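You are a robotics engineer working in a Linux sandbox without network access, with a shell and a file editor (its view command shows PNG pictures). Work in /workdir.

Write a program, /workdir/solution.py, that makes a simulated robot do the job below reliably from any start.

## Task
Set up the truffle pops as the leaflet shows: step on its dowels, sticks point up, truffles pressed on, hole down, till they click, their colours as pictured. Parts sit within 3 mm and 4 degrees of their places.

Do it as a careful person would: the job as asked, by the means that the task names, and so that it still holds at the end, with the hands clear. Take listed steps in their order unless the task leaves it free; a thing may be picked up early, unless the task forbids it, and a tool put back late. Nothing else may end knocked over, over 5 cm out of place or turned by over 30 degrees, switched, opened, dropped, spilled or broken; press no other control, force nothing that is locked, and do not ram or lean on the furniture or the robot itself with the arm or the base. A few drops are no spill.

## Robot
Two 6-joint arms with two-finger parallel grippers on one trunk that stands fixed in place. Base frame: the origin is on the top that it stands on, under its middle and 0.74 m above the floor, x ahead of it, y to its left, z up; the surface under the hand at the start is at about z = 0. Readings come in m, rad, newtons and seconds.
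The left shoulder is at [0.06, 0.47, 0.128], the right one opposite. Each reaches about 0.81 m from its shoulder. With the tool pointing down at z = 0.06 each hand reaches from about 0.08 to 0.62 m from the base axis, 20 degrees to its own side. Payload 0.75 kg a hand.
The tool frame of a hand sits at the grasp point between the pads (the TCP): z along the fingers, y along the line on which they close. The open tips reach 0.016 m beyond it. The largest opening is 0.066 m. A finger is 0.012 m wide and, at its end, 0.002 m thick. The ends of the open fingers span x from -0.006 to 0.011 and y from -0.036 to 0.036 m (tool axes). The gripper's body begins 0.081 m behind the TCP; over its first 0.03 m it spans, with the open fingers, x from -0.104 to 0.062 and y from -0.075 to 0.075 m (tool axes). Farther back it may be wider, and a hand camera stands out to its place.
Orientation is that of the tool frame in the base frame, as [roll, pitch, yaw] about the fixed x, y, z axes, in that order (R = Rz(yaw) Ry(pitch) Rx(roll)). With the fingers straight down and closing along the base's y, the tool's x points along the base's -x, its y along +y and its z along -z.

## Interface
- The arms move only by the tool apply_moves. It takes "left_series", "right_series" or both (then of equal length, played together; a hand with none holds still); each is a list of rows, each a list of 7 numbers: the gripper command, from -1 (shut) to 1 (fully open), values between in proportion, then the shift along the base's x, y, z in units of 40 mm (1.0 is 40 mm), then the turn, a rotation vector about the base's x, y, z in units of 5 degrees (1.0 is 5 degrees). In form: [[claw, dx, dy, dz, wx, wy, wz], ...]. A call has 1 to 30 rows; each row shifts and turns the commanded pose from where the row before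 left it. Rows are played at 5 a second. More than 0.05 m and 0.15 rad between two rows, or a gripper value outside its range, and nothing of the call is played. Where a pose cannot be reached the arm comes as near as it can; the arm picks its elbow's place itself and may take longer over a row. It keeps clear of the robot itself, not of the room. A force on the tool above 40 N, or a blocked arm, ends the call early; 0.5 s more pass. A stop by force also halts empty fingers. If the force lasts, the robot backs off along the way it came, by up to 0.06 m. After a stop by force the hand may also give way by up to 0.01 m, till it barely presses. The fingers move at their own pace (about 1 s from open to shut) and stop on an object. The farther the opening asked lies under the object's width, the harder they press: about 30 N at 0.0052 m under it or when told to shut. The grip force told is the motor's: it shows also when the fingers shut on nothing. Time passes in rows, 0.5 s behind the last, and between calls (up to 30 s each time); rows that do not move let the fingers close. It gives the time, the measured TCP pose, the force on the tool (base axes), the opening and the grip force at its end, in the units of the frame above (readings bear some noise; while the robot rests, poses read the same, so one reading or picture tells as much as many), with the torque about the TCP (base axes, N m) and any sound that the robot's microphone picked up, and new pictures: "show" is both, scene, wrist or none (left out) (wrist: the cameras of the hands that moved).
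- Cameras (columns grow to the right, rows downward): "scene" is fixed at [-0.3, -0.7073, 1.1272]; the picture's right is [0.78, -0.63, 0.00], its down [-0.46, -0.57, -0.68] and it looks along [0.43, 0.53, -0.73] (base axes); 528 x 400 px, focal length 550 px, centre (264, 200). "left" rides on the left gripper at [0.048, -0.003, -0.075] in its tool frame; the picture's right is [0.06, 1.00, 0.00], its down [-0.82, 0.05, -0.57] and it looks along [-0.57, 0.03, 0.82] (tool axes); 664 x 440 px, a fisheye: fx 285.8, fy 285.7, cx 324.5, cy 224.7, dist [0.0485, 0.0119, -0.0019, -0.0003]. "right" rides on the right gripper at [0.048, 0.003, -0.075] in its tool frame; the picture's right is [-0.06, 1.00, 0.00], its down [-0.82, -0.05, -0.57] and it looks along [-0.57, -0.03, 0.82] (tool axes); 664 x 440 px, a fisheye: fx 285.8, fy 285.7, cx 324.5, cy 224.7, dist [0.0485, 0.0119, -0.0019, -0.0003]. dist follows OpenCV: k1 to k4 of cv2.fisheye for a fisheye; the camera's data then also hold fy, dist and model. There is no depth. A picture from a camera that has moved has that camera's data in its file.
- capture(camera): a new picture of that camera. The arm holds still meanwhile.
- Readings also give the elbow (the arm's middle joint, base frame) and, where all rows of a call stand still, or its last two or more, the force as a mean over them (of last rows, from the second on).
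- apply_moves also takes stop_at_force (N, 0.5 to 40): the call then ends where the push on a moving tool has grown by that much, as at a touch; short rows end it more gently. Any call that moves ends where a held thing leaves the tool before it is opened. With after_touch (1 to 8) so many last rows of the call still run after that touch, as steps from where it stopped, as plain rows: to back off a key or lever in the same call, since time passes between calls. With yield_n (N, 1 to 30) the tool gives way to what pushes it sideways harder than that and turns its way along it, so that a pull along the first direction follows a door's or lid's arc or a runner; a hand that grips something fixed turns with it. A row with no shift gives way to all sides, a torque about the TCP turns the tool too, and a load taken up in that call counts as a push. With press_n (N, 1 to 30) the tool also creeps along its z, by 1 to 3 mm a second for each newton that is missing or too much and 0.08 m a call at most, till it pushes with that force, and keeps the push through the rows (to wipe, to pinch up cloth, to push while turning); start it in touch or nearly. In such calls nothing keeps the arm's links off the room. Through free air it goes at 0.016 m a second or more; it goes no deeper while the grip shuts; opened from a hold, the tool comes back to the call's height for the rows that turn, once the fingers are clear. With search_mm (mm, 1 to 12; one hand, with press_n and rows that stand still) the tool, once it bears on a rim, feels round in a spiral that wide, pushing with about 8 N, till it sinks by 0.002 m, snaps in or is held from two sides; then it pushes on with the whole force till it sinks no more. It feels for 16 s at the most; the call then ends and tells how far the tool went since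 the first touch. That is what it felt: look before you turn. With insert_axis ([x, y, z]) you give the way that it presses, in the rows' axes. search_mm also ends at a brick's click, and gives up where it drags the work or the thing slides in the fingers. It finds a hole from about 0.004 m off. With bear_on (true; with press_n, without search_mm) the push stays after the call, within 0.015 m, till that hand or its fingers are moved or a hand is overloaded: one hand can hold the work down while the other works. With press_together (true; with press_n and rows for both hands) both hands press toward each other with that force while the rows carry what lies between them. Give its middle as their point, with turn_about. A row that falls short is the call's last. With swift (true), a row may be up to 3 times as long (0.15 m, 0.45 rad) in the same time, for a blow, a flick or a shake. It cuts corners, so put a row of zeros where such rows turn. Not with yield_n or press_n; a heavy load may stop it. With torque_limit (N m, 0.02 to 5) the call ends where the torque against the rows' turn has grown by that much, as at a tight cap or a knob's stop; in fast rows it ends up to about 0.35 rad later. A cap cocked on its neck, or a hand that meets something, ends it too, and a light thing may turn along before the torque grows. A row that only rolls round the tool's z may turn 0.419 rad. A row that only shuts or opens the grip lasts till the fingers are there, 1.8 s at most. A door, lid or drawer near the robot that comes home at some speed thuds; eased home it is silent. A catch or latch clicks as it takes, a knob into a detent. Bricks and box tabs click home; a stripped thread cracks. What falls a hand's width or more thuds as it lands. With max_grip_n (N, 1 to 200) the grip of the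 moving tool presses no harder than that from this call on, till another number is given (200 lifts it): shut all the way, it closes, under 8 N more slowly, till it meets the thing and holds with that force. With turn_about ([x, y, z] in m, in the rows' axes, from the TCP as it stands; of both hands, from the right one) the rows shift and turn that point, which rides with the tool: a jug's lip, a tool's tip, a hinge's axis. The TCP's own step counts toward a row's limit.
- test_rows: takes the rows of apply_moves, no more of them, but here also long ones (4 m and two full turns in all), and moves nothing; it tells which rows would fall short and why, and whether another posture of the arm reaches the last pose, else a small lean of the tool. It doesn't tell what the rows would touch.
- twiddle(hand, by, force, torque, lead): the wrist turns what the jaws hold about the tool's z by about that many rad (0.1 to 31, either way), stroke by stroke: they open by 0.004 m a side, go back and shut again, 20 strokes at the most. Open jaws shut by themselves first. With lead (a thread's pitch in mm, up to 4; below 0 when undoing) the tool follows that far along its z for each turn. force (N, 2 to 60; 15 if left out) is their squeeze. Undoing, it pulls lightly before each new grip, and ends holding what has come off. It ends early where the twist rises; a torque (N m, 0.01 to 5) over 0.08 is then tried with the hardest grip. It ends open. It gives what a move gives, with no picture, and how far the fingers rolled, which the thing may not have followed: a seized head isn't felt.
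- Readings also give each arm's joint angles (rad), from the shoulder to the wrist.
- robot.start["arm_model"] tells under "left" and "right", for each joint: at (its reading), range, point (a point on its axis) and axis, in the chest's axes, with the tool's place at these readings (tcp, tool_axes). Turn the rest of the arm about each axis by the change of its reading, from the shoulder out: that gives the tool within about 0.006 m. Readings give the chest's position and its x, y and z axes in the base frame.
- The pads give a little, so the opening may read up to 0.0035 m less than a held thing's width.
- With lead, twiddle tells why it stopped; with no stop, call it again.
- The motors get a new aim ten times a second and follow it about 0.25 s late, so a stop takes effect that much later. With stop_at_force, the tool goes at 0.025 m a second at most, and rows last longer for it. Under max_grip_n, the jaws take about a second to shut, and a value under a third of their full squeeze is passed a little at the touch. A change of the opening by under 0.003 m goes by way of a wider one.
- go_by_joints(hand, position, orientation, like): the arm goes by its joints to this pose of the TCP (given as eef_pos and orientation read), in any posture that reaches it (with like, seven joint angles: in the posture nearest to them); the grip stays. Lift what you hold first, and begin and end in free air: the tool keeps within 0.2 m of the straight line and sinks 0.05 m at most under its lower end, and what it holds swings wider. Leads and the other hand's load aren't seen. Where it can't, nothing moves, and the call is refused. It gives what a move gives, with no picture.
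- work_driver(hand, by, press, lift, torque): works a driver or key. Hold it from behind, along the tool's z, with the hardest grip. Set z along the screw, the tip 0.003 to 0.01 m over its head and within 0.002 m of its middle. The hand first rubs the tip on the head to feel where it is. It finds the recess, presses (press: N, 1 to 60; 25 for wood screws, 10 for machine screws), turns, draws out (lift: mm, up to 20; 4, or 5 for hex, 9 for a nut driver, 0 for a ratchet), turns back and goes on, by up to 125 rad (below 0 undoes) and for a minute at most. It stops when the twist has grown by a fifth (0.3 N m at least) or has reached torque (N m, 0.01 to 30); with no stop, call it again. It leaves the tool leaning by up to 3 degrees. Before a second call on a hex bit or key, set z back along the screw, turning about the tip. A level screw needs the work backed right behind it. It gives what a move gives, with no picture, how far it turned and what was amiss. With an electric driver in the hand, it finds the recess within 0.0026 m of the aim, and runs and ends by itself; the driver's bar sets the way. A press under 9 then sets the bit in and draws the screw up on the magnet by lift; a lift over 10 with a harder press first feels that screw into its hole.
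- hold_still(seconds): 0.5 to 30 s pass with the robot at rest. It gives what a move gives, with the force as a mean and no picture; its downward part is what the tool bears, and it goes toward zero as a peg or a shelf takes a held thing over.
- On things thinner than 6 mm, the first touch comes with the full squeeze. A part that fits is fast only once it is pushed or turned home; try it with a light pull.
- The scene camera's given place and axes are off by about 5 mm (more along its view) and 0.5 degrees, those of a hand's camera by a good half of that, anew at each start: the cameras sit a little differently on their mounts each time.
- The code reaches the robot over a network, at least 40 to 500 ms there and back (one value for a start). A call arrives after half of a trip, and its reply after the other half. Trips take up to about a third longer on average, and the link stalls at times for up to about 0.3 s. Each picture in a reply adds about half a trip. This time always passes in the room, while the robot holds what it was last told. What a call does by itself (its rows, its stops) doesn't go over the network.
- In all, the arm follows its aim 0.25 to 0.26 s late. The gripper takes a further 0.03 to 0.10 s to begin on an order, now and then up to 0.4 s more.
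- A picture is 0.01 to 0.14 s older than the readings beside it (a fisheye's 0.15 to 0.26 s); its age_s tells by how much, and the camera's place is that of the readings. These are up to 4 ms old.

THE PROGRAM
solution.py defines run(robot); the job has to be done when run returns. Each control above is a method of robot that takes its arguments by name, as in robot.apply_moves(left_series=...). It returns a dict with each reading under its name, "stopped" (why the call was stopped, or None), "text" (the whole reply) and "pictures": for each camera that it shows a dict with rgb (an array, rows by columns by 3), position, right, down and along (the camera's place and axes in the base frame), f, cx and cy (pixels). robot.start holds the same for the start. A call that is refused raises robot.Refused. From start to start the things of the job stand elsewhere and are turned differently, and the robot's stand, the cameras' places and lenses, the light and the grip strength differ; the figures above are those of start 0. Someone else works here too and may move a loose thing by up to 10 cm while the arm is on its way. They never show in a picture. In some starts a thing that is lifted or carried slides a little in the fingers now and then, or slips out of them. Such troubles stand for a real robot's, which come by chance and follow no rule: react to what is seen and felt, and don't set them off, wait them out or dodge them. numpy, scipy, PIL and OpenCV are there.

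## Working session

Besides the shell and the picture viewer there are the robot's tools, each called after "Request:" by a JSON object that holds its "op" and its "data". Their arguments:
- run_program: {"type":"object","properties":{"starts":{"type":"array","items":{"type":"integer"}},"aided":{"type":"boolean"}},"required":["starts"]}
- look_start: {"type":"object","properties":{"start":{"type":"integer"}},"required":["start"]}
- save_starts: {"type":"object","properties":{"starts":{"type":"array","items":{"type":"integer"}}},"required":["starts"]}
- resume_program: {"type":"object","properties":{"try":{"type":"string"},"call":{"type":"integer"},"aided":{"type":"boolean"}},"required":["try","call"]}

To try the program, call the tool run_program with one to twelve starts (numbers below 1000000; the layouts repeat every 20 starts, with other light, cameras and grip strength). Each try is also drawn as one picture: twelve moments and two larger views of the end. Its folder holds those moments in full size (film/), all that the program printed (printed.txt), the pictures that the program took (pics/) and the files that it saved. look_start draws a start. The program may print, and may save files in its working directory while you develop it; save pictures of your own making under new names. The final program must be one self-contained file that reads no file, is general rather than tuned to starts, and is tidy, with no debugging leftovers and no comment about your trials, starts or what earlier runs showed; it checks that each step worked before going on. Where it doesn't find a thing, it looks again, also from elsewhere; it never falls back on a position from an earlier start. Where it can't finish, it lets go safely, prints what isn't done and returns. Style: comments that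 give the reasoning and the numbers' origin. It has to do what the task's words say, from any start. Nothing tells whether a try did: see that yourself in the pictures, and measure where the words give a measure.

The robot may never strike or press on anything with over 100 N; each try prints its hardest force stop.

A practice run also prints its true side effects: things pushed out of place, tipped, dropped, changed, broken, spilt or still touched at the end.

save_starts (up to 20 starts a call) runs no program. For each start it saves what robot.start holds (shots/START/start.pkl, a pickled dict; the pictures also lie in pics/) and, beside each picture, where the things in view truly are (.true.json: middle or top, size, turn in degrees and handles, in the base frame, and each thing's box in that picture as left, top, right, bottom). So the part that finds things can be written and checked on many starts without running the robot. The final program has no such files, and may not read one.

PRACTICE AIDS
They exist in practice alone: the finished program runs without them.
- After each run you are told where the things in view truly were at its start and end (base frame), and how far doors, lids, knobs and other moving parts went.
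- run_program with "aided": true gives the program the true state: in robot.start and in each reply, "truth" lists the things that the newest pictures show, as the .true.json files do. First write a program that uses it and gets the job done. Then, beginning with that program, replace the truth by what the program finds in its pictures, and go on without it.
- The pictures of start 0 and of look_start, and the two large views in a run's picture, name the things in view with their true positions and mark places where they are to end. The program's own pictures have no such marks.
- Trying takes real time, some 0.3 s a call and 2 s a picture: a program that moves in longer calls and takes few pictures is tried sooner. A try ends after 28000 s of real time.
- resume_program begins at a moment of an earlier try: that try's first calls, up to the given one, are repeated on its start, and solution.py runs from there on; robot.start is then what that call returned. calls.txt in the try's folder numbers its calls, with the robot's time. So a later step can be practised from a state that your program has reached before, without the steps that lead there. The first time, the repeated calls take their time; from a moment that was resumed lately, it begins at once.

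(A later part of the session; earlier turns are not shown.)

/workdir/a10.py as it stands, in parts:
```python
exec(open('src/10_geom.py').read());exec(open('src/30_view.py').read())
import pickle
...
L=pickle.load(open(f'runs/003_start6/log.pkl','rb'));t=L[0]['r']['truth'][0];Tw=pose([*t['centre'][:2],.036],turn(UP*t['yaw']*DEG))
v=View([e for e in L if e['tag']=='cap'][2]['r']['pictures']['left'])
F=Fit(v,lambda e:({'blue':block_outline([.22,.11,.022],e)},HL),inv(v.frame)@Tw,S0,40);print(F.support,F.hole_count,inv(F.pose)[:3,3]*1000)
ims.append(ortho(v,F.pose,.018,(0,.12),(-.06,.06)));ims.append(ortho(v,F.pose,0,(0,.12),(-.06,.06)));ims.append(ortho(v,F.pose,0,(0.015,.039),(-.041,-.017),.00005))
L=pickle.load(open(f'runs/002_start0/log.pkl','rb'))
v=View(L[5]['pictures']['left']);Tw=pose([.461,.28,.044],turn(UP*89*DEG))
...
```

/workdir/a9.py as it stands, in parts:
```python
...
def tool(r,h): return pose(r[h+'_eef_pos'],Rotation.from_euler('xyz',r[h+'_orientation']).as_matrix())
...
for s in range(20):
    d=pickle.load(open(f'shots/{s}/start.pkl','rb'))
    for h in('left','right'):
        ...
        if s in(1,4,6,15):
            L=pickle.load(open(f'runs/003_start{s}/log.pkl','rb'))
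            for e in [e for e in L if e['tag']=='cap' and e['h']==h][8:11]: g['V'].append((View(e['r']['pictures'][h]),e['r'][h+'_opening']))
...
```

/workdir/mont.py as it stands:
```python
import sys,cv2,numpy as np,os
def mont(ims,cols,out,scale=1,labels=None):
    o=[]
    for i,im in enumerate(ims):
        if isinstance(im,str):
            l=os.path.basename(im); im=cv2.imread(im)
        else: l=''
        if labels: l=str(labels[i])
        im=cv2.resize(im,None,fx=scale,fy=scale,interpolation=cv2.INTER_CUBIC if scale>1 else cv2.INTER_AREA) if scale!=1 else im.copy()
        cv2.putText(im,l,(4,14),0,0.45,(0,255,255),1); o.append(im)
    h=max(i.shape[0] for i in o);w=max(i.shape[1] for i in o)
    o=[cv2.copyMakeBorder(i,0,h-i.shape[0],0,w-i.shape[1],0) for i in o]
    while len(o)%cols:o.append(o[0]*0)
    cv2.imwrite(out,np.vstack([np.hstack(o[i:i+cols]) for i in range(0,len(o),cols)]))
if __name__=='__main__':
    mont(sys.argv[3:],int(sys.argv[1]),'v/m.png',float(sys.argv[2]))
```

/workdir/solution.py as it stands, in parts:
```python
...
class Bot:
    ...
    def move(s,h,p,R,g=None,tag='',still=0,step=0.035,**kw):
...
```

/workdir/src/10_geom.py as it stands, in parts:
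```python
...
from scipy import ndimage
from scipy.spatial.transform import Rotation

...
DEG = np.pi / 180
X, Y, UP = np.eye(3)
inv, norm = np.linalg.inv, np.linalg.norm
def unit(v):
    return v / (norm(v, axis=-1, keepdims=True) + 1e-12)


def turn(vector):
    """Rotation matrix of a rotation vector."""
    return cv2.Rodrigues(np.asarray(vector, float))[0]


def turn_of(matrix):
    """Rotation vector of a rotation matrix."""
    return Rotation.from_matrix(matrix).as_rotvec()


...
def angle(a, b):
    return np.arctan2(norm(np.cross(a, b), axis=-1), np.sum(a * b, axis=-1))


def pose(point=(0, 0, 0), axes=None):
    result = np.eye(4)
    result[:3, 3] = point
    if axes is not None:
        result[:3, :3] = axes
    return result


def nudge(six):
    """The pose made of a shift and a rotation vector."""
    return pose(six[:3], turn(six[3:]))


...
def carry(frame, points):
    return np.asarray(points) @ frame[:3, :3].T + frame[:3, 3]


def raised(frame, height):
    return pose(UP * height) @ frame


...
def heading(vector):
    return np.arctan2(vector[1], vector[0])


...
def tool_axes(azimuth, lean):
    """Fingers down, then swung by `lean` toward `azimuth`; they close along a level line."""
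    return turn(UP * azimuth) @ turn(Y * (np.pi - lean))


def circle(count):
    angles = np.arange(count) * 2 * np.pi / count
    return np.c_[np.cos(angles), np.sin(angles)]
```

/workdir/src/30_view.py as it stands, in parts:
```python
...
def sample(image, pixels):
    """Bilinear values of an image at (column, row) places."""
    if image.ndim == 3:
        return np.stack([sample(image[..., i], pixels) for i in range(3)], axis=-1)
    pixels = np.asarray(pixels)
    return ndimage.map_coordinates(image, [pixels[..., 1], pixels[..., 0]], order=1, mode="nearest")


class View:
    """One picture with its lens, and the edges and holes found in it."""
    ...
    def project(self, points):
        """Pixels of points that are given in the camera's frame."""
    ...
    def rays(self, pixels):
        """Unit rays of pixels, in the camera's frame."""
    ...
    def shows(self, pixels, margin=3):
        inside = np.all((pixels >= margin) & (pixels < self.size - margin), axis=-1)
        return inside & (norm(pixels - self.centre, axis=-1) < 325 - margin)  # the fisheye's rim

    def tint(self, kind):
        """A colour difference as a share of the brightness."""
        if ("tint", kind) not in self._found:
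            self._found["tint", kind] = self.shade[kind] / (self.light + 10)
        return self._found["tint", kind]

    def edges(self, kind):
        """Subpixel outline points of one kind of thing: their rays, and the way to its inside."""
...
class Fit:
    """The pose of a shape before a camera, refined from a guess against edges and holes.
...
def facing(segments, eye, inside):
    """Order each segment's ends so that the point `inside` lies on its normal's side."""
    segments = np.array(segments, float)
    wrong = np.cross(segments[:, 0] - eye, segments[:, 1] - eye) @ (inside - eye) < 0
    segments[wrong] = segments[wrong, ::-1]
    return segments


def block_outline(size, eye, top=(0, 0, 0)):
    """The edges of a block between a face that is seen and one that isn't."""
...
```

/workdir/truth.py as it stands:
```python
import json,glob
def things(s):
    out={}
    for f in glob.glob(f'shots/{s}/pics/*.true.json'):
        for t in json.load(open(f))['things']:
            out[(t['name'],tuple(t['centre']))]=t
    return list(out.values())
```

View /workdir/v/m.png

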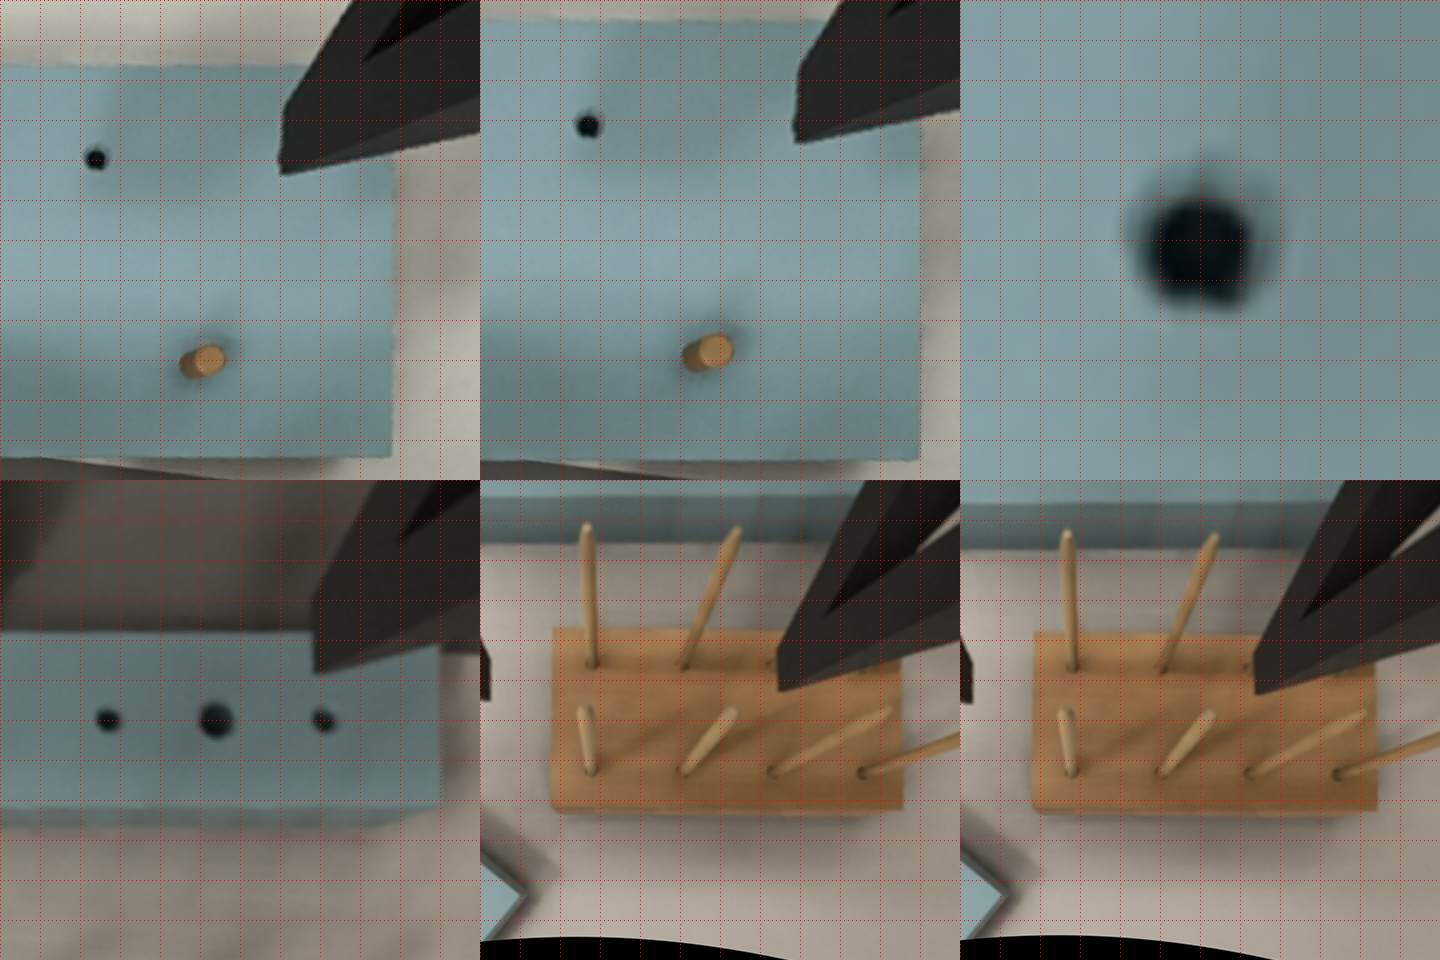

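```bash
cd /workdir && cat >> src/30_view.py <<'E'

def rod_outline(start, end, radius, eye):
    """The two long edges of a round rod."""
    ends = np.array([start, end])
    side = radius * unit(np.cross(ends[1] - ends[0], eye - ends[0]))
    return facing([ends + side, ends - side], eye, ends.mean(axis=0))

E
cat > a11.py <<'E'
exec(open('src/10_geom.py').read());exec(open('src/30_view.py').read())
import pickle
from truth import things
from mont import mont
from scipy.optimize import least_squares
np.set_printoptions(suppress=True,linewidth=170,precision=2)
S0=np.diag(np.r_[[.012]*3,[.04]*3]**2);G=[]
for s in range(20):
    st=[t for t in things(s) if t['name']=='pop stick'];c=np.mean([t['centre'] for t in st],0);Tw=pose([c[0],c[1],0],turn(UP*st[0]['yaw']*DEG))
    P=[pickle.load(open(f'shots/{s}/start.pkl','rb'))['pictures']['left']]
    if s in(1,4,6,15):P+=[[e for e in pickle.load(open(f'runs/003_start{s}/log.pkl','rb')) if e['tag']=='cap'][8]['r']['pictures']['left']]
    if s==0:P+=[pickle.load(open(f'runs/002_start0/log.pkl','rb'))[4]['pictures']['left']]
    for p in P: v=View(p);G.append([v,inv(v.frame)@Tw])
def shp(p):
    return lambda e:({'wood':np.concatenate([block_outline(p[:3],e,[0,0,p[3]])]+[rod_outline([x,y,.05],[x,y,.11],p[4],e) for x in(-.063,-.021,.021,.063) for y in(-.025,.025)])},[])
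p=np.array([.164,.085,.03,.044,.0025])
for it in range(3):
    Fs=[Fit(v,shp(p),T,S0,30) for v,T in G];obs=[]
    for F in Fs:
        e=inv(F.pose)[:3,3];seg=shp(p)(e)[0]['wood'];rays,inw=F.view.edges('wood')
        a,b=np.moveaxis(unit(carry(F.pose,seg)),1,0);N=unit(np.cross(a,b))
        gap=np.where((rays@np.cross(N,a).T>.012)&(rays@np.cross(b,N).T>.012)&(inw@N.T>.95),np.abs(rays@N.T)*286,1e9);ok=(gap.min(1)<[3,2,1.5][it])&(np.arange(len(gap))%3==0)
        obs.append((F.pose,e,rays[ok],gap.argmin(1)[ok]))
    def cost(q):
        o=[]
        for T,e,r,j in obs:
            seg=shp(q)(e)[0]['wood']
            def f(x): E=carry(T@nudge(x),seg);return (r*unit(np.cross(E[:,0],E[:,1]))[j]).sum(1)*286
            m=f(np.zeros(6));J=np.stack([f(d)-m for d in np.eye(6)*1e-6],1);o.append(m-J@np.linalg.lstsq(J,m,rcond=None)[0])
        return np.concatenate(o)
    m=cost(p);J=np.stack([cost(p+d)-m for d in np.eye(5)*1e-6],1)*1e6;p=p-np.linalg.lstsq(J,m,rcond=1e-3)[0];print(p*1000,m.std())
ims=[]
for F in [Fs[1],Fs[3],Fs[7],Fs[10]]:
    im=cv2.resize(F.view.raw[...,::-1],None,fx=3,fy=3,interpolation=cv2.INTER_CUBIC)
    for x in(-.063,-.021,.021,.063):
        for y in(-.025,.025):
            for z in(0,.07,.075,.08):cv2.circle(im,(F.view.project(carry(F.pose,[x,y,p[3]+z]))*3+1.5).astype(int),1,(255,0,0),-1)
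    c=(F.view.project(carry(F.pose,[0,0,.07]))*3).astype(int);ims.append(im[max(0,c[1]-280):c[1]+280,c[0]-450:c[0]+450])
mont(ims,2,'v/m.png');print([F.edge_count for F in Fs])
E
python3 a11.py
```

```text
[163.08  83.16  27.48  37.47   2.44] 0.34868460666228024
[162.92  83.02  27.81  26.08   2.43] 0.1909640084728188
[162.98  83.05  27.93  20.34   2.4 ] 0.1870444076339624
[424, 840, 495, 611, 681, 532, 669, 705, 587, 610, 619, 147, 508, 605, 590, 415, 613, 421, 410, 525, 601, 410, 666, 555, 609]
```

View /workdir/v/m.png

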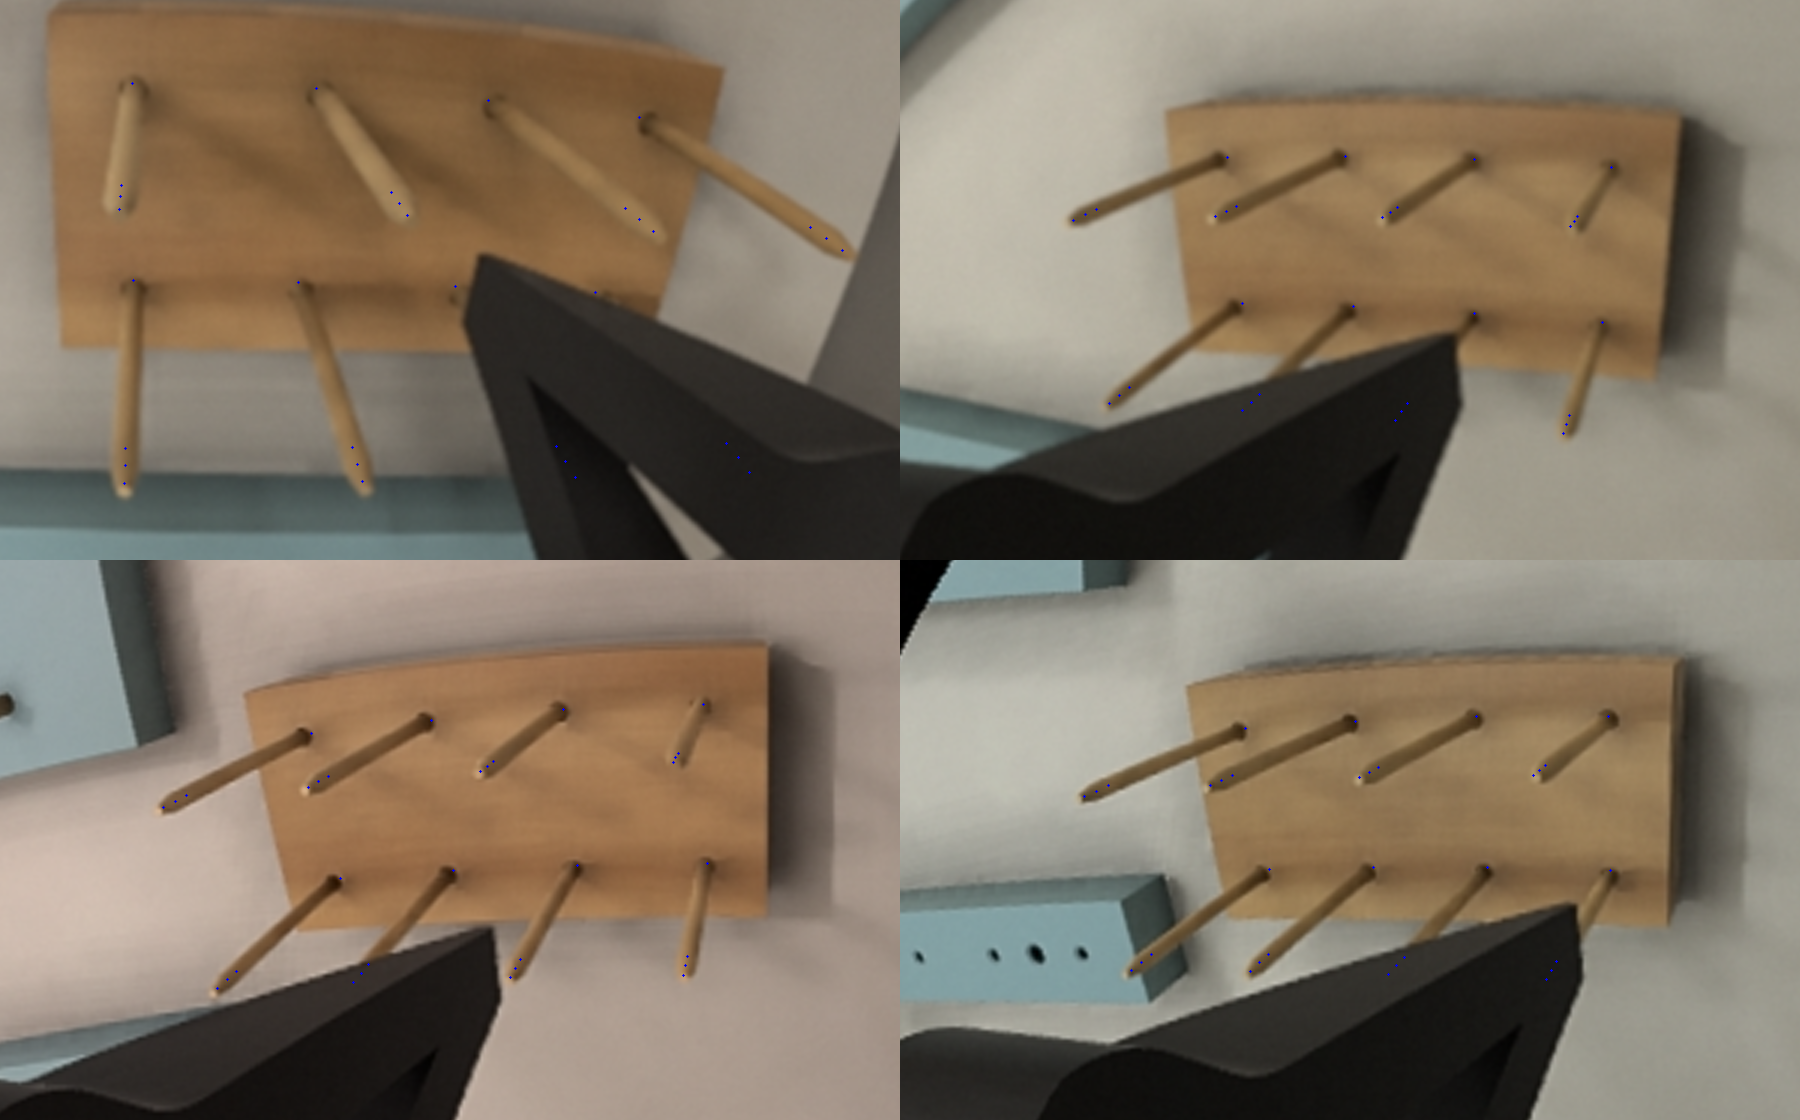

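```bash
cd /workdir
cat > src/20_chain.py <<'E'

# ---------------------------------------------------------------------------
# An arm's joints
# ---------------------------------------------------------------------------


class Chain:
    """Waist, shoulder, elbow and a three-joint wrist, with the lengths of the arm model."""

    FLANGE = turn(Y * np.pi / 2)  # the fingers point along the last link

    def __init__(self, model, chest):
        points = np.array(model["point"]) + chest
        self.shoulder = points[1]
        self.upper, self.fore = norm(points[3] - points[1]), norm(points[5] - points[3])
        self.hand = norm(np.add(model["tcp"], chest) - points[5])

    def forward(self, joints):
        """The tool's pose, and its shift and turn for each rad of each joint."""
        axes, point, hinges, places = np.eye(3), self.shoulder, [], []
        links = (0, self.upper, self.fore, 0, 0, self.hand)
        for value, hinge, link in zip(joints, (UP, Y, Y, X, Y, X), links):
            hinges.append(axes @ hinge)
            places.append(point)
            axes = axes @ turn(hinge * value)
            point = point + axes[:, 0] * link
        jacobian = np.c_[np.cross(hinges, point - np.array(places)), hinges].T
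        return pose(point, axes @ self.FLANGE), jacobian

    def _to_wrist(self, tool):
        return tool[:3, 3] - self.hand * tool[:3, 2] - self.shoulder

    def joints(self, tool):
        """The joint angles for a pose, elbow up and wrist bent downward."""
        wrist = self._to_wrist(tool)
        cosine = (wrist @ wrist - self.upper ** 2 - self.fore ** 2) / (2 * self.upper * self.fore)
        waist, elbow = heading(wrist), np.arccos(np.clip(cosine, -1, 1))
        lift = -np.arctan2(wrist[2], norm(wrist[:2]))
        lift -= np.arctan2(self.fore * np.sin(elbow), self.upper + self.fore * np.cos(elbow))
        rest = (turn(UP * waist) @ turn(Y * (lift + elbow))).T @ tool[:3, :3] @ self.FLANGE.T
        return np.array([waist, lift, elbow, np.arctan2(rest[1, 0], -rest[2, 0]),
                         np.arccos(np.clip(rest[0, 0], -1, 1)), np.arctan2(rest[0, 1], rest[0, 2])])

    def spare(self, tool):
        """How far a pose lies inside the arm's range, in m; a joint's rad counts as 0.1 m.

        A straight elbow or wrist is left out too: there a tiny shift needs a big joint move.
        """
        _, _, elbow, roll, bend, spin = self.joints(tool)
        stretch = self.upper + self.fore - 0.012 - norm(self._to_wrist(tool))
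        return min(stretch, 0.1 * min(2.6 - elbow, 1.7 - abs(roll), bend - 0.3, 2.12 - bend, 2.9 - abs(spin)))

E
cat src/10_geom.py src/20_chain.py > solution.py; cat >> solution.py <<'E'
import pickle
def run(robot):
    rng=np.random.default_rng(0);log=[];S={}
    r=robot.start
    def rd(r,h):return pose(r[h+'_eef_pos'],Rotation.from_euler('xyz',r[h+'_orientation']).as_matrix())
    H=('left','right')
    C={h:Chain(r['arm_model'][h],r['chest position']) for h in H};cmd={h:rd(r,h) for h in H}
    D=np.array([7,10,7.5,4,2,1])*1e-3
    def rows(h,Ts,g=-1):
        o=[]
        for T in Ts:
            o.append([g,*((T-cmd[h])[:3,3]/.04),*(turn_of(T[:3,:3]@cmd[h][:3,:3].T)/(5*DEG))]);cmd[h]=T
        return np.array(o).tolist()
    def go(tg,still,centre,tag,n=1,**kw):
        nonlocal r
        info={}
        for h,T in tg.items():
            q0=C[h].joints(rd(r,h));q1=C[h].joints(T);sg=np.clip((q1-q0)/.001,-1,1)
            Q=[q0+(q1-q0)*(k+1)/n+D*sg for k in range(n)];Q+=[Q[-1]]*still+[q1]*centre
            kw[h+'_series']=rows(h,[C[h].forward(q)[0] for q in Q]);info[h]=(q0,q1,sg,T)
        r=robot.apply_moves(**kw)
        for h in tg:
            q=C[h].joints(rd(r,h));log.append(dict(h=h,tag=tag,info=info[h],q=q,T=rd(r,h),t=r['t'],F=r[h+'_contact_force'],tau=C[h].forward(q)[1].T@np.r_[r[h+'_contact_force'],r[h+'_ft_torque']],stop=r['stopped'],text=r['text']))
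    B={'left':pose([.25,.12,.2],tool_axes(-1,.2)),'right':pose([.3,-.13,.16],tool_axes(1,.3))}
    go(B,2,1,'big',12)
    for tag,still,centre in(('s1c',1,1),('s3c',3,1),('s0',0,0)):
        for i in range(16):
            go({h:pose(rng.normal(0,.002,3))@B[h] for h in H},still,centre,tag)
    for i in range(8):
        go({h:pose(rng.normal(0,.015,3))@B[h] for h in H},1,1,'mid',3)
    for i in range(4):
        r=robot.apply_moves(left_series=[[-1,0,0,0,0,0,0]]);print(r['left_eef_pos'],r['left_orientation'])
    for i in range(4):
        r=robot.apply_moves(left_series=[[-1,0.001,0,0,0,0,0]]);print(r['left_eef_pos'],r['left_orientation'])
    T=pose([.236,.05,.08],tool_axes(-1,0));go({'right':pose([.3,-.35,.2],tool_axes(.5,.1))},0,0,'big',10)
    go({'left':T},1,1,'big',8)
    go({'left':raised(T,-.05)},0,0,'touch',10,stop_at_force=10)
    go({'left':T},1,1,'touch',3)
    go({'left':T},1,1,'touch',3)
    pickle.dump(log,open('log.pkl','wb'))
E
```

```text
(no output)
```

Request:
{"op": "run_program", "data": {"starts": [4], "aided": true}}

```text
start 4: the program ran to its end; ended at 96 s after 70 calls; force stops 0; side effects: none; picture: runs/005_start4/film.png
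truly, at the start (base frame, m): pop stand middle [0.236, 0.004, 0.034], turned -89.0 degrees; upper step middle [0.432, 0.039, 0.029], turned 96.0 degrees; pop stick middle [0.292, 0.308, 0.07], turned -89.0 degrees; pop stick middle [0.292, 0.266, 0.07], turned -89.0 degrees; pop stick middle [0.293, 0.224, 0.07], turned -89.0 degrees; pop stick middle [0.293, 0.182, 0.07], turned -89.0 degrees; pop stick middle [0.342, 0.308, 0.07], turned -89.0 degrees; pop stick middle [0.342, 0.266, 0.07], turned -89.0 degrees; pop stick middle [0.343, 0.224, 0.07], turned -89.0 degrees; pop stick middle [0.343, 0.182, 0.07], turned -89.0 degrees; raspberry truffle middle [0.209, -0.363, 0.029], turned 103.0 degrees; cocoa truffle middle [0.417, -0.369, 0.03], turned 133.0 degrees; almond truffle middle [0.282, -0.285, 0.033], turned -44.0 degrees; raspberry truffle middle [0.139, 0.01, 0.029], turned -68.0 degrees; almond truffle middle [0.381, -0.508, 0.015], turned -158.0 degrees; raspberry truffle middle [0.469, -0.244, 0.029], turned 101.0 degrees
truly, at the end (base frame, m): pop stand middle [0.236, 0.004, 0.034], turned -89.0 degrees; upper step middle [0.432, 0.039, 0.029], turned 96.0 degrees; pop stick middle [0.292, 0.308, 0.07], turned -89.0 degrees; pop stick middle [0.292, 0.266, 0.07], turned -89.0 degrees; pop stick middle [0.293, 0.224, 0.07], turned -89.0 degrees; pop stick middle [0.293, 0.182, 0.07], turned -89.0 degrees; pop stick middle [0.342, 0.308, 0.07], turned -89.0 degrees; pop stick middle [0.342, 0.266, 0.07], turned -89.0 degrees; pop stick middle [0.343, 0.224, 0.07], turned -89.0 degrees; pop stick middle [0.343, 0.182, 0.07], turned -89.0 degrees; raspberry truffle middle [0.209, -0.363, 0.029], turned 103.0 degrees; cocoa truffle middle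 [0.417, -0.369, 0.03], turned 133.0 degrees; almond truffle middle [0.282, -0.285, 0.033], turned -44.0 degrees; raspberry truffle middle [0.139, 0.01, 0.029], turned -68.0 degrees; almond truffle middle [0.381, -0.508, 0.015], turned -158.0 degrees; raspberry truffle middle [0.469, -0.244, 0.029], turned 101.0 degrees
[0.2531, 0.0985, 0.2068] [-3.128, 0.183, 2.138]
[0.2531, 0.0985, 0.207] [-3.128, 0.183, 2.138]
[0.2531, 0.0985, 0.2071] [-3.128, 0.185, 2.138]
[0.2531, 0.0984, 0.2071] [-3.128, 0.185, 2.14]
[0.2532, 0.0984, 0.2072] [-3.128, 0.185, 2.14]
[0.2532, 0.0984, 0.2073] [-3.128, 0.185, 2.14]
[0.2532, 0.0984, 0.2073] [-3.126, 0.185, 2.14]
[0.2534, 0.0984, 0.2074] [-3.126, 0.185, 2.14]
```

```bash
cd /workdir && cat > a12.py <<'E'
exec(open('src/10_geom.py').read())
import pickle,glob
np.set_printoptions(suppress=True,linewidth=170,precision=2)
L=pickle.load(open(sorted(glob.glob('runs/*_start4/log.pkl'))[-1],'rb'))
for h in('left','right'):
  for tag in('s1c','s3c','s0','mid'):
    E=[e for e in L if e['h']==h and e['tag']==tag]
    err=np.array([e['q']-e['info'][1] for e in E])*1000;sg=np.array([e['info'][2] for e in E])
    f=np.array([np.polyfit(sg[:,i],err[:,i],1) for i in range(6)])
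    c=np.array([np.r_[(e['T']-e['info'][3])[:3,3]*1000,turn_of(e['T'][:3,:3]@e['info'][3][:3,:3].T)/DEG] for e in E])
    print(h,tag,'slope',f[:,0].round(1),'res',(err-sg*f[:,0]-f[:,1]).std(0).round(1),'cart',c.mean(0),c.std(0))
for e in L[-4:]:print(e['t'],e['T'][:3,3]*1000,e['info'][3][:3,3]*1000,e['F'],e['stop'])
print([l for l in L[-3]['text'].split('\n') if not l.startswith(('left_','right_','chest'))])
E
python3 a12.py
```

```text
left s1c slope [ 1.9 -1.  -2.4 -8.5 -0.2 -1.8] res [2.6 2.  3.1 1.9 2.1 3.2] cart [-0.29  1.32 -1.29  0.18  1.01 -0.21] [0.99 1.16 0.72 0.13 0.11 0.2 ]
left s3c slope [ 1.5  0.4 -0.6 -7.9 -1.1 -0.4] res [1.7 2.2 2.8 3.3 1.7 2.7] cart [-0.58  1.47 -1.31  0.24  0.98 -0.19] [0.71 0.91 0.62 0.15 0.14 0.12]
left s0 slope [ 2.8 -1.3 -2.5 -6.8 -1.  -2.4] res [3.3 1.5 3.7 1.5 3.6 2.9] cart [-0.27  1.97 -2.14  0.21  0.83 -0.16] [1.21 1.05 1.   0.13 0.08 0.22]
left mid slope [ 1.3  1.1 -2.7  2.4 -0.2 -1.4] res [2.  1.7 3.1 2.1 1.7 2.7] cart [-0.4   1.59 -1.96  0.22  1.15 -0.18] [0.77 0.7  1.06 0.1  0.22 0.17]
right s1c slope [  2.4   0.1  -0.1 -12.6  -1.  -11.6] res [2.5 1.8 2.5 1.4 2.9 2.7] cart [-2.13 -2.48 -0.7   0.08  1.2   0.37] [1.4  0.83 0.75 0.11 0.14 0.21]
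right s3c slope [  1.6   1.1   0.8 -12.2   4.  -11.7] res [2.8 1.1 2.2 3.1 2.8 3.5] cart [-2.65 -2.39 -0.71  0.01  1.19  0.47] [0.9  0.89 0.71 0.15 0.17 0.22]
right s0 slope [  3.1  -0.4  -0.4 -11.2   1.7 -11.5] res [3.5 2.1 2.9 2.4 3.  4.3] cart [-1.31 -2.68 -0.6   0.02  1.06  0.34] [1.55 0.87 0.71 0.12 0.13 0.16]
right mid slope [ 2.  -0.5 -2.5  2.   0.8 -1.2] res [1.9 2.7 3.4 2.4 3.2 2.6] cart [-2.   -3.32 -0.22  0.03  1.23  0.3 ] [0.83 1.   0.94 0.14 0.2  0.2 ]
89.7 [234.6  53.1  77.7] [236.  50.  80.] [-0.8, 2.5, -0.7] None
92.0 [232.9  54.1  58.4] [236.  50.  30.] [0.4, -2.1, 1.4] stopped in row 6 (left hand): the force on the tool changed by as much as was asked; the commanded pose now lies on the row's line, as far along as the tool got
93.6 [234.2  50.  110.3] [236.  50.  80.] [0.9, -3.0, -0.9] None
95.5 [234.8  49.2 111.6] [236.  50.  80.] [1.4, -4.5, -1.0] None
['t: 92.0', "left joints allow a turn about the tool's z of: [3.142, -2.793]", "stopped in row 6 (left hand): the force on the tool changed by as much as was asked; the commanded pose now lies on the row's line, as far along as the tool got"]/workdir/a12.py:9: RankWarning: Polyfit may be poorly conditioned
  f=np.array([np.polyfit(sg[:,i],err[:,i],1) for i in range(6)])
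/workdir/a12.py:9: RankWarning: Polyfit may be poorly conditioned
  f=np.array([np.polyfit(sg[:,i],err[:,i],1) for i in range(6)])
/workdir/a12.py:9: RankWarning: Polyfit may be poorly conditioned
  f=np.array([np.polyfit(sg[:,i],err[:,i],1) for i in range(6)])
/workdir/a12.py:9: RankWarning: Polyfit may be poorly conditioned
  f=np.array([np.polyfit(sg[:,i],err[:,i],1) for i in range(6)])
/workdir/a12.py:9: RankWarning: Polyfit may be poorly conditioned
  f=np.array([np.polyfit(sg[:,i],err[:,i],1) for i in range(6)])
/workdir/a12.py:9: RankWarning: Polyfit may be poorly conditioned
  f=np.array([np.polyfit(sg[:,i],err[:,i],1) for i in range(6)])
/workdir/a12.py:9: RankWarning: Polyfit may be poorly conditioned
  f=np.array([np.polyfit(sg[:,i],err[:,i],1) for i in range(6)])
/workdir/a12.py:9: RankWarning: Polyfit may be poorly conditioned
  f=np.array([np.polyfit(sg[:,i],err[:,i],1) for i in range(6)])
/workdir/a12.py:9: RankWarning: Polyfit may be poorly conditioned
  f=np.array([np.polyfit(sg[:,i],err[:,i],1) for i in range(6)])
```

```bash
cd /workdir && cat > src/40_shapes.py <<'E'

# ---------------------------------------------------------------------------
# The parts. Sizes are those of the kit, measured with the hand cameras. A block's frame lies
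# in the middle of its top, x along its length.
# ---------------------------------------------------------------------------

BOARD_Z = 0.014                          # top of the white board on the counter
SIZE = {"stand": np.array([0.220, 0.110, 0.022]),
        "step": np.array([0.220, 0.044, 0.030]),
        "holder": np.array([0.160, 0.0815, 0.027])}
TOP_Z = {"stand": 0.040, "step": 0.044, "holder": 0.041}
COLOUR = {"stand": "blue", "step": "blue", "holder": "wood"}
COLUMNS = (-0.081, -0.027, 0.027, 0.081)  # the stick holes of both rows
DOWELS = (-0.054, 0.054)
ROW_Y = 0.029                            # dowels on the +y side, the lower holes opposite
DOWEL_HEIGHT = 0.014
STEP_SEAT = pose([0, ROW_Y, SIZE["step"][2]])
MOUTH = 0.0008                           # a hole looks dark from under its chamfer on
STICK_LENGTH, STICK_RADIUS = 0.100, 0.0025
HOLE_DEPTH = 0.020
TRUFFLE_RADIUS = 0.0155
# The eight places in the stand's frame, as the leaflet reads: the step's row, then the lower.
PLACES = np.array([[x, ROW_Y, SIZE["step"][2]] for x in COLUMNS] + [[x, -ROW_Y, 0] for x in COLUMNS])
SLOTS = np.array([[x, y, 0] for y in (-0.025, 0.025) for x in (-0.063, -0.021, 0.021, 0.063)])
STEP_HOLES = np.array([[x, 0, -MOUTH] for x in COLUMNS + DOWELS])


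def step_shape(eye):
    return {"blue": block_outline(SIZE["step"], eye)}, STEP_HOLES


def stand_shape(with_step, planted):
    def shape(eye):
        outline = [block_outline(SIZE["stand"], eye)]
        holes = [PLACES[i] - UP * MOUTH for i in range(0 if with_step else 4, 8) if i not in planted]
        if with_step:
            outline.append(block_outline(SIZE["step"], eye, STEP_SEAT[:3, 3]))
            holes += list(carry(STEP_SEAT, STEP_HOLES[4:]))
        return {"blue": np.concatenate(outline)}, holes
    return shape


def holder_shape(filled):
    def shape(eye):
        sticks = [rod_outline(SLOTS[i] + UP * 0.005, SLOTS[i] + UP * 0.068, STICK_RADIUS, eye) for i in filled]
        return {"wood": np.concatenate([block_outline(SIZE["holder"], eye)] + sticks)}, []
    return shape


def fingers_shape(opening):
    """Three edges of each finger: its end, its far inner edge and its near outer edge."""
    corners = np.array([[4.8, 0, 16], [-4.8, 0, 16], [-25.2, 5.6, -40], [4.85, 1.55, 16], [12.95, 19.6, -25]])

    def shape(eye):
        fingers = [(corners / 1000 + Y * opening / 2) * [1, side, 1] for side in (-1, 1)]
        edges = [facing(f[[[0, 1], [1, 2], [3, 4]]], eye, f.mean(axis=0)) for f in fingers]
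        return {"dark": np.concatenate(edges)}, []
    return shape


def find_block(view, name, taken=None):
    """Where a block of this size and colour best fits the picture, to about a centimetre.

    The picture is laid out on the plane of the block's top, and a rectangle that wants the
    colour inside and none round it is tried at each place and turn. `taken` is the stand's pose
    when the step, which has the same colour, is sought. Gives the pose, or None.
    """
    cell = 0.005
    x, y = np.meshgrid(np.arange(-0.02, 0.64, cell), np.arange(-0.6, 0.6, cell), indexing="ij")
    points = np.dstack([x, y, np.full_like(x, TOP_Z[name] - 0.008)])
    pixels = view.pixels(points)
    coloured = sample(view.tint(COLOUR[name]), pixels) > (0.13 if COLOUR[name] == "blue" else 0.4)
    grey = sample(view.light, pixels) > 0.3 * view.white  # the black robot hides: no vote
    votes = np.where(coloured, 1.0, -1.0 * grey) * view.shows(pixels)
    if taken is not None:
        on_stand = np.abs(carry(inv(taken), points)[..., :2]) < SIZE["stand"][:2] / 2 + 0.01
        votes[on_stand.all(axis=2)] = -1
    u, v = np.mgrid[-28:29, -28:29] * cell
    best, found = 0.35, None
    for yaw in np.arange(0, 180, 4) * DEG:
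        beyond = np.maximum(np.abs(u * np.cos(yaw) + v * np.sin(yaw)) - SIZE[name][0] / 2,
                            np.abs(v * np.cos(yaw) - u * np.sin(yaw)) - SIZE[name][1] / 2)
        inside, around = 1.0 * (beyond < 0), 1.0 * ((beyond > 0.005) & (beyond < 0.025))
        score = cv2.filter2D(votes, -1, inside) - 0.5 * cv2.filter2D(np.maximum(votes, 0), -1, around)
        score = cv2.GaussianBlur(score, (0, 0), 1) / inside.sum()
        if score.max() > best:
            best, at = score.max(), np.unravel_index(score.argmax(), score.shape)
            found = pose([x[at], y[at], TOP_Z[name]], turn(UP * yaw))
    return found


def flavour_of(rgb):
    """Name a colour by where its green lies between its red and blue, whatever the light."""
    red, green, blue = rgb
    hue = (red - green) / max(red - blue, 1.0)
    return "almond" if hue < 0.56 else "cocoa" if hue < 1.02 else "raspberry"


class Ball:
    """A truffle's outline fitted near a guess (camera frame): its middle, cover and flavour."""

    def __init__(self, view, guess, reach):
        rays, inward = view.edges("warm")
        way, radius = unit(guess), np.arcsin(min(0.9, TRUFFLE_RADIUS / norm(guess)))
        near = angle(rays, way) < radius + 2 * reach / view.focal[0]
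        rays, inward = rays[near], inward[near]
        self.middle, self.cover, self.flavour = guess, 0.0, None
        for gate in np.geomspace(reach, 0.8 + 5 * radius, 7) / view.focal[0]:
            toward = unit(way - rays * (rays @ way)[:, None])
            miss = angle(rays, way) - radius
            good = (np.abs(miss) < gate) & (np.sum(toward * inward, axis=1) > 0.85)
            if good.sum() < 10:
                return
            slope = np.c_[toward, -np.ones(len(rays))][good]
            change = np.linalg.solve(slope.T @ slope + np.diag([0.1, 0.1, 0.1, 2.0])
                                     + 1e3 * np.outer(np.r_[way, 0], np.r_[way, 0]), -slope.T @ miss[good])
            way, radius = unit(way + change[:3]), max(radius + change[3], 0.005)
        self.middle = way * TRUFFLE_RADIUS / np.sin(radius)
        self.cover = len(np.unique(np.floor(heading(toward[good].T) / (15 * DEG)))) / 24
        self.colour = self._colour(view, way, radius)
        if self.colour is not None:
            self.flavour = flavour_of(self.colour)

    @staticmethod
    def _colour(view, way, radius):
        disc = np.concatenate([circle(12) * share for share in (0.25, 0.5, 0.7)])
        disc = view.project(way) + disc * radius * view.focal
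        warm = sample(view.tint("warm"), disc) > 0.15
        return np.median(sample(view.soft, disc)[warm], axis=0) if warm.mean() > 0.6 else None


def find_truffles(view, height=0.027):
    """The truffles lying in a picture, as (middle in the base frame, Ball)."""
    rays, inward = view.edges("warm")
    eye, axes = view.frame[:3, 3], view.frame[:3, :3]
    ways = rays
    for _ in range(2):  # each edge point votes for a middle one radius inward
        distance = (eye[2] - height) / np.maximum(-ways @ axes[2], 0.05)
        ways = unit(rays + inward * (TRUFFLE_RADIUS / distance)[:, None])
    votes = (ways * distance[:, None])[distance < 0.55]
    found = []
    while len(votes):
        tree = KDTree(votes)
        rim = 2 * np.pi * TRUFFLE_RADIUS * view.focal[0] / norm(votes, axis=1)
        share = tree.query_ball_point(votes, 0.005, return_length=True) / rim
        if share.max() < 0.25:
            break
        guess = votes[share.argmax()]
        votes = votes[norm(votes - guess, axis=1) > 0.015]
        ball = Ball(view, guess, 5)
        middle = carry(view.frame, ball.middle)
        # Its size tells its distance: a printed one or a dowel would hang in the air or be buried.
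        if ball.flavour and ball.cover > 0.45 and abs(middle[2] - height) < 0.018 + 0.07 * eye[2]:
            way = unit(middle - eye)
            found.append((eye + way * (height - eye[2]) / way[2], ball))
    return found


def read_leaflet(view):
    """The eight flavours in the panel FROM ABOVE and the rays to them, or None.

    That panel is the one blue patch that encloses eight coloured discs. It shows the step's
    row on top, so its left to right is the stand's x.
    """
    blue = (view.tint("blue") > 0.09).astype(np.uint8)
    for outline in cv2.findContours(blue, cv2.RETR_EXTERNAL, cv2.CHAIN_APPROX_SIMPLE)[0]:
        hull = cv2.convexHull(outline)
        area = cv2.contourArea(hull)
        if area < 600:
            continue
        panel = cv2.fillConvexPoly(np.zeros_like(blue), hull, 1)
        _, labels, boxes, middles = cv2.connectedComponentsWithStats(panel * (view.tint("warm") > 0.1))
        discs = np.array([i for i in range(1, len(boxes)) if boxes[i, cv2.CC_STAT_AREA] > area / 120])
        if len(discs) != 8:
            continue
        rays = view.rays(middles[discs]) @ view.frame[:3, :3].T
        left, high = rays[:, 1] / rays[:, 0], rays[:, 2] / rays[:, 0]
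        order = np.concatenate([row[np.argsort(-left[row])] for row in np.argsort(-high).reshape(2, 4)])
        seen = np.c_[left, high][order]
        mapping = cv2.findHomography(seen, PLACES[:, :2].copy())[0]
        if mapping is None or np.abs(cv2.perspectiveTransform(seen[None], mapping) - PLACES[:, :2]).max() > 0.004:
            continue
        core = circle(8) * np.sqrt(area) * 0.03
        return [flavour_of(sample(view.soft, middles[i] + core).mean(axis=0)) for i in discs[order]], rays[order]
    return None

E
sed -i 's/^from scipy.spatial.transform/from scipy.spatial import KDTree\n&/' src/10_geom.py
cat > ld.py <<'E'
import glob,pickle,sys
for f in sorted(glob.glob('/workdir/src/*.py')): exec(compile(open(f).read(),f,'exec'))
from mont import mont
from truth import things
np.set_printoptions(suppress=True,linewidth=190,precision=2)
E
cat > a13.py <<'E'
from ld import *
import time
hue={}
for s in range(20):
    d=pickle.load(open(f'shots/{s}/start.pkl','rb'));v=View(d['pictures']['scene']);T=things(s);o=[]
    tr={'stand':T[0],'step':T[1]};st=[t for t in T if t['name']=='pop stick'];tr['holder']=dict(centre=np.mean([t['centre'] for t in st],0),yaw=90)
    tr['stand']=[t for t in T if t['name']=='pop stand'][0];tr['step']=[t for t in T if t['name']=='upper step'][0]
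    S=None;t0=time.time()
    for n in('stand','step','holder'):
        F=find_block(v,n,S if n=='step' else None)
        if n=='stand':S=F
        o.append(None if F is None else (int(norm(F[:2,3]-tr[n]['centre'][:2])*1000),int((heading(F[:,0])/DEG-tr[n]['yaw']+90)%180-90)))
    t1=time.time();n=[]
    for h in('left','right'):
        v=View(d['pictures'][h]);f=find_truffles(v);L=read_leaflet(v)
        for m,b in f:
            c=b.colour;hue.setdefault(b.flavour,[]).append([(c[0]-c[1])/(c[0]-c[2]),c.mean()/v.white])
        n.append(''.join(b.flavour[0]+('!' if m[0]>.53 or m[1]>.17 else '') for m,b in f));n.append(L and ''.join(x[0] for x in L[0]))
    print(s,o,n,round(t1-t0,2),round(time.time()-t1,2))
for k,h in hue.items():print(k,np.percentile(h,[0,5,50,95,100],axis=0).T)
E
python3 a13.py
```

```text
0 [(15, 1), (16, -1), (14, 2)] ['ar', None, 'acaarrrc', 'arcarcar'] 0.68 0.16
1 [(9, 0), (23, -1), (9, -2)] ['c', None, 'rarcc', 'arcarcar'] 0.63 0.11
2 [(15, -1), (26, -2), (14, -2)] ['ra!', None, 'rcrca!', 'arcarcar'] 0.66 0.15
3 [(15, -1), (17, -2), (19, 2)] ['arra!', None, 'rrac', 'arcarcar'] 0.66 0.15
4 [(7, -3), (7, -4), (5, 2)] ['', None, 'aaacrr', 'arcarcar'] 0.67 0.14
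5 [None, (13, -9), (15, -2)] ['c', None, 'arrrca', 'arcarcar'] 0.66 0.14
6 [(5, 1), (8, 2), (11, 6)] ['raa', None, 'rcarc', 'arcarcar'] 0.63 0.15
7 [(18, -2), (708, -2), (15, -2)] ['', None, 'aracac', 'arcarcar'] 0.65 0.11
8 [(37, -3), (21, -10), (47, -6)] ['rcr', None, 'ccrrar', 'arcarcar'] 0.66 0.17
9 [(66, -5), None, (17, -2)] ['ara', None, 'rraraaa!', 'arcarcar'] 0.64 0.15
10 [(22, 1), None, (27, -2)] ['cr', None, 'araac', 'arcarcar'] 0.62 0.14
11 [(9, -2), None, (18, -2)] ['rc', None, 'cacarr', 'arcarcar'] 0.62 0.14
12 [(4, -1), None, (8, -2)] ['c', None, 'araar', 'arcarcar'] 0.63 0.14
13 [(14, 0), None, (9, -2)] ['rr', None, 'accrrra', 'arcarcar'] 0.64 0.15
14 [(11, -3), (27, -11), (7, 2)] ['raaa', None, 'racrrca', 'arcarcar'] 0.64 0.14
15 [(10, 1), (3, -1), (5, -2)] ['acr', None, 'crarca', 'arcarcar'] 0.62 0.11
16 [(33, -1), (531, -9), (34, 2)] ['arra!a!', None, 'cracrara', 'arcarcar'] 0.59 0.14
17 [(3, 0), (3, -1), (5, 2)] ['acr', None, 'aracrar', 'arcarcar'] 0.59 0.11
18 [(31, 2), (39, -1), (52, -2)] ['cra!', None, 'aracrrc', 'arcarcar'] 0.62 0.14
19 [(30, -2), (17, -2), (27, -2)] ['c', 'arcarcar', 'rracac', 'arcarcar'] 0.62 0.14
almond [[0.37 0.38 0.4  0.47 0.48]
 [0.45 0.53 0.67 0.81 0.87]]
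raspberry [[1.22 1.24 1.29 1.32 1.34]
 [0.35 0.38 0.54 0.64 0.66]]
cocoa [[0.72 0.73 0.76 0.77 0.79]
 [0.2  0.21 0.3  0.38 0.41]]
```

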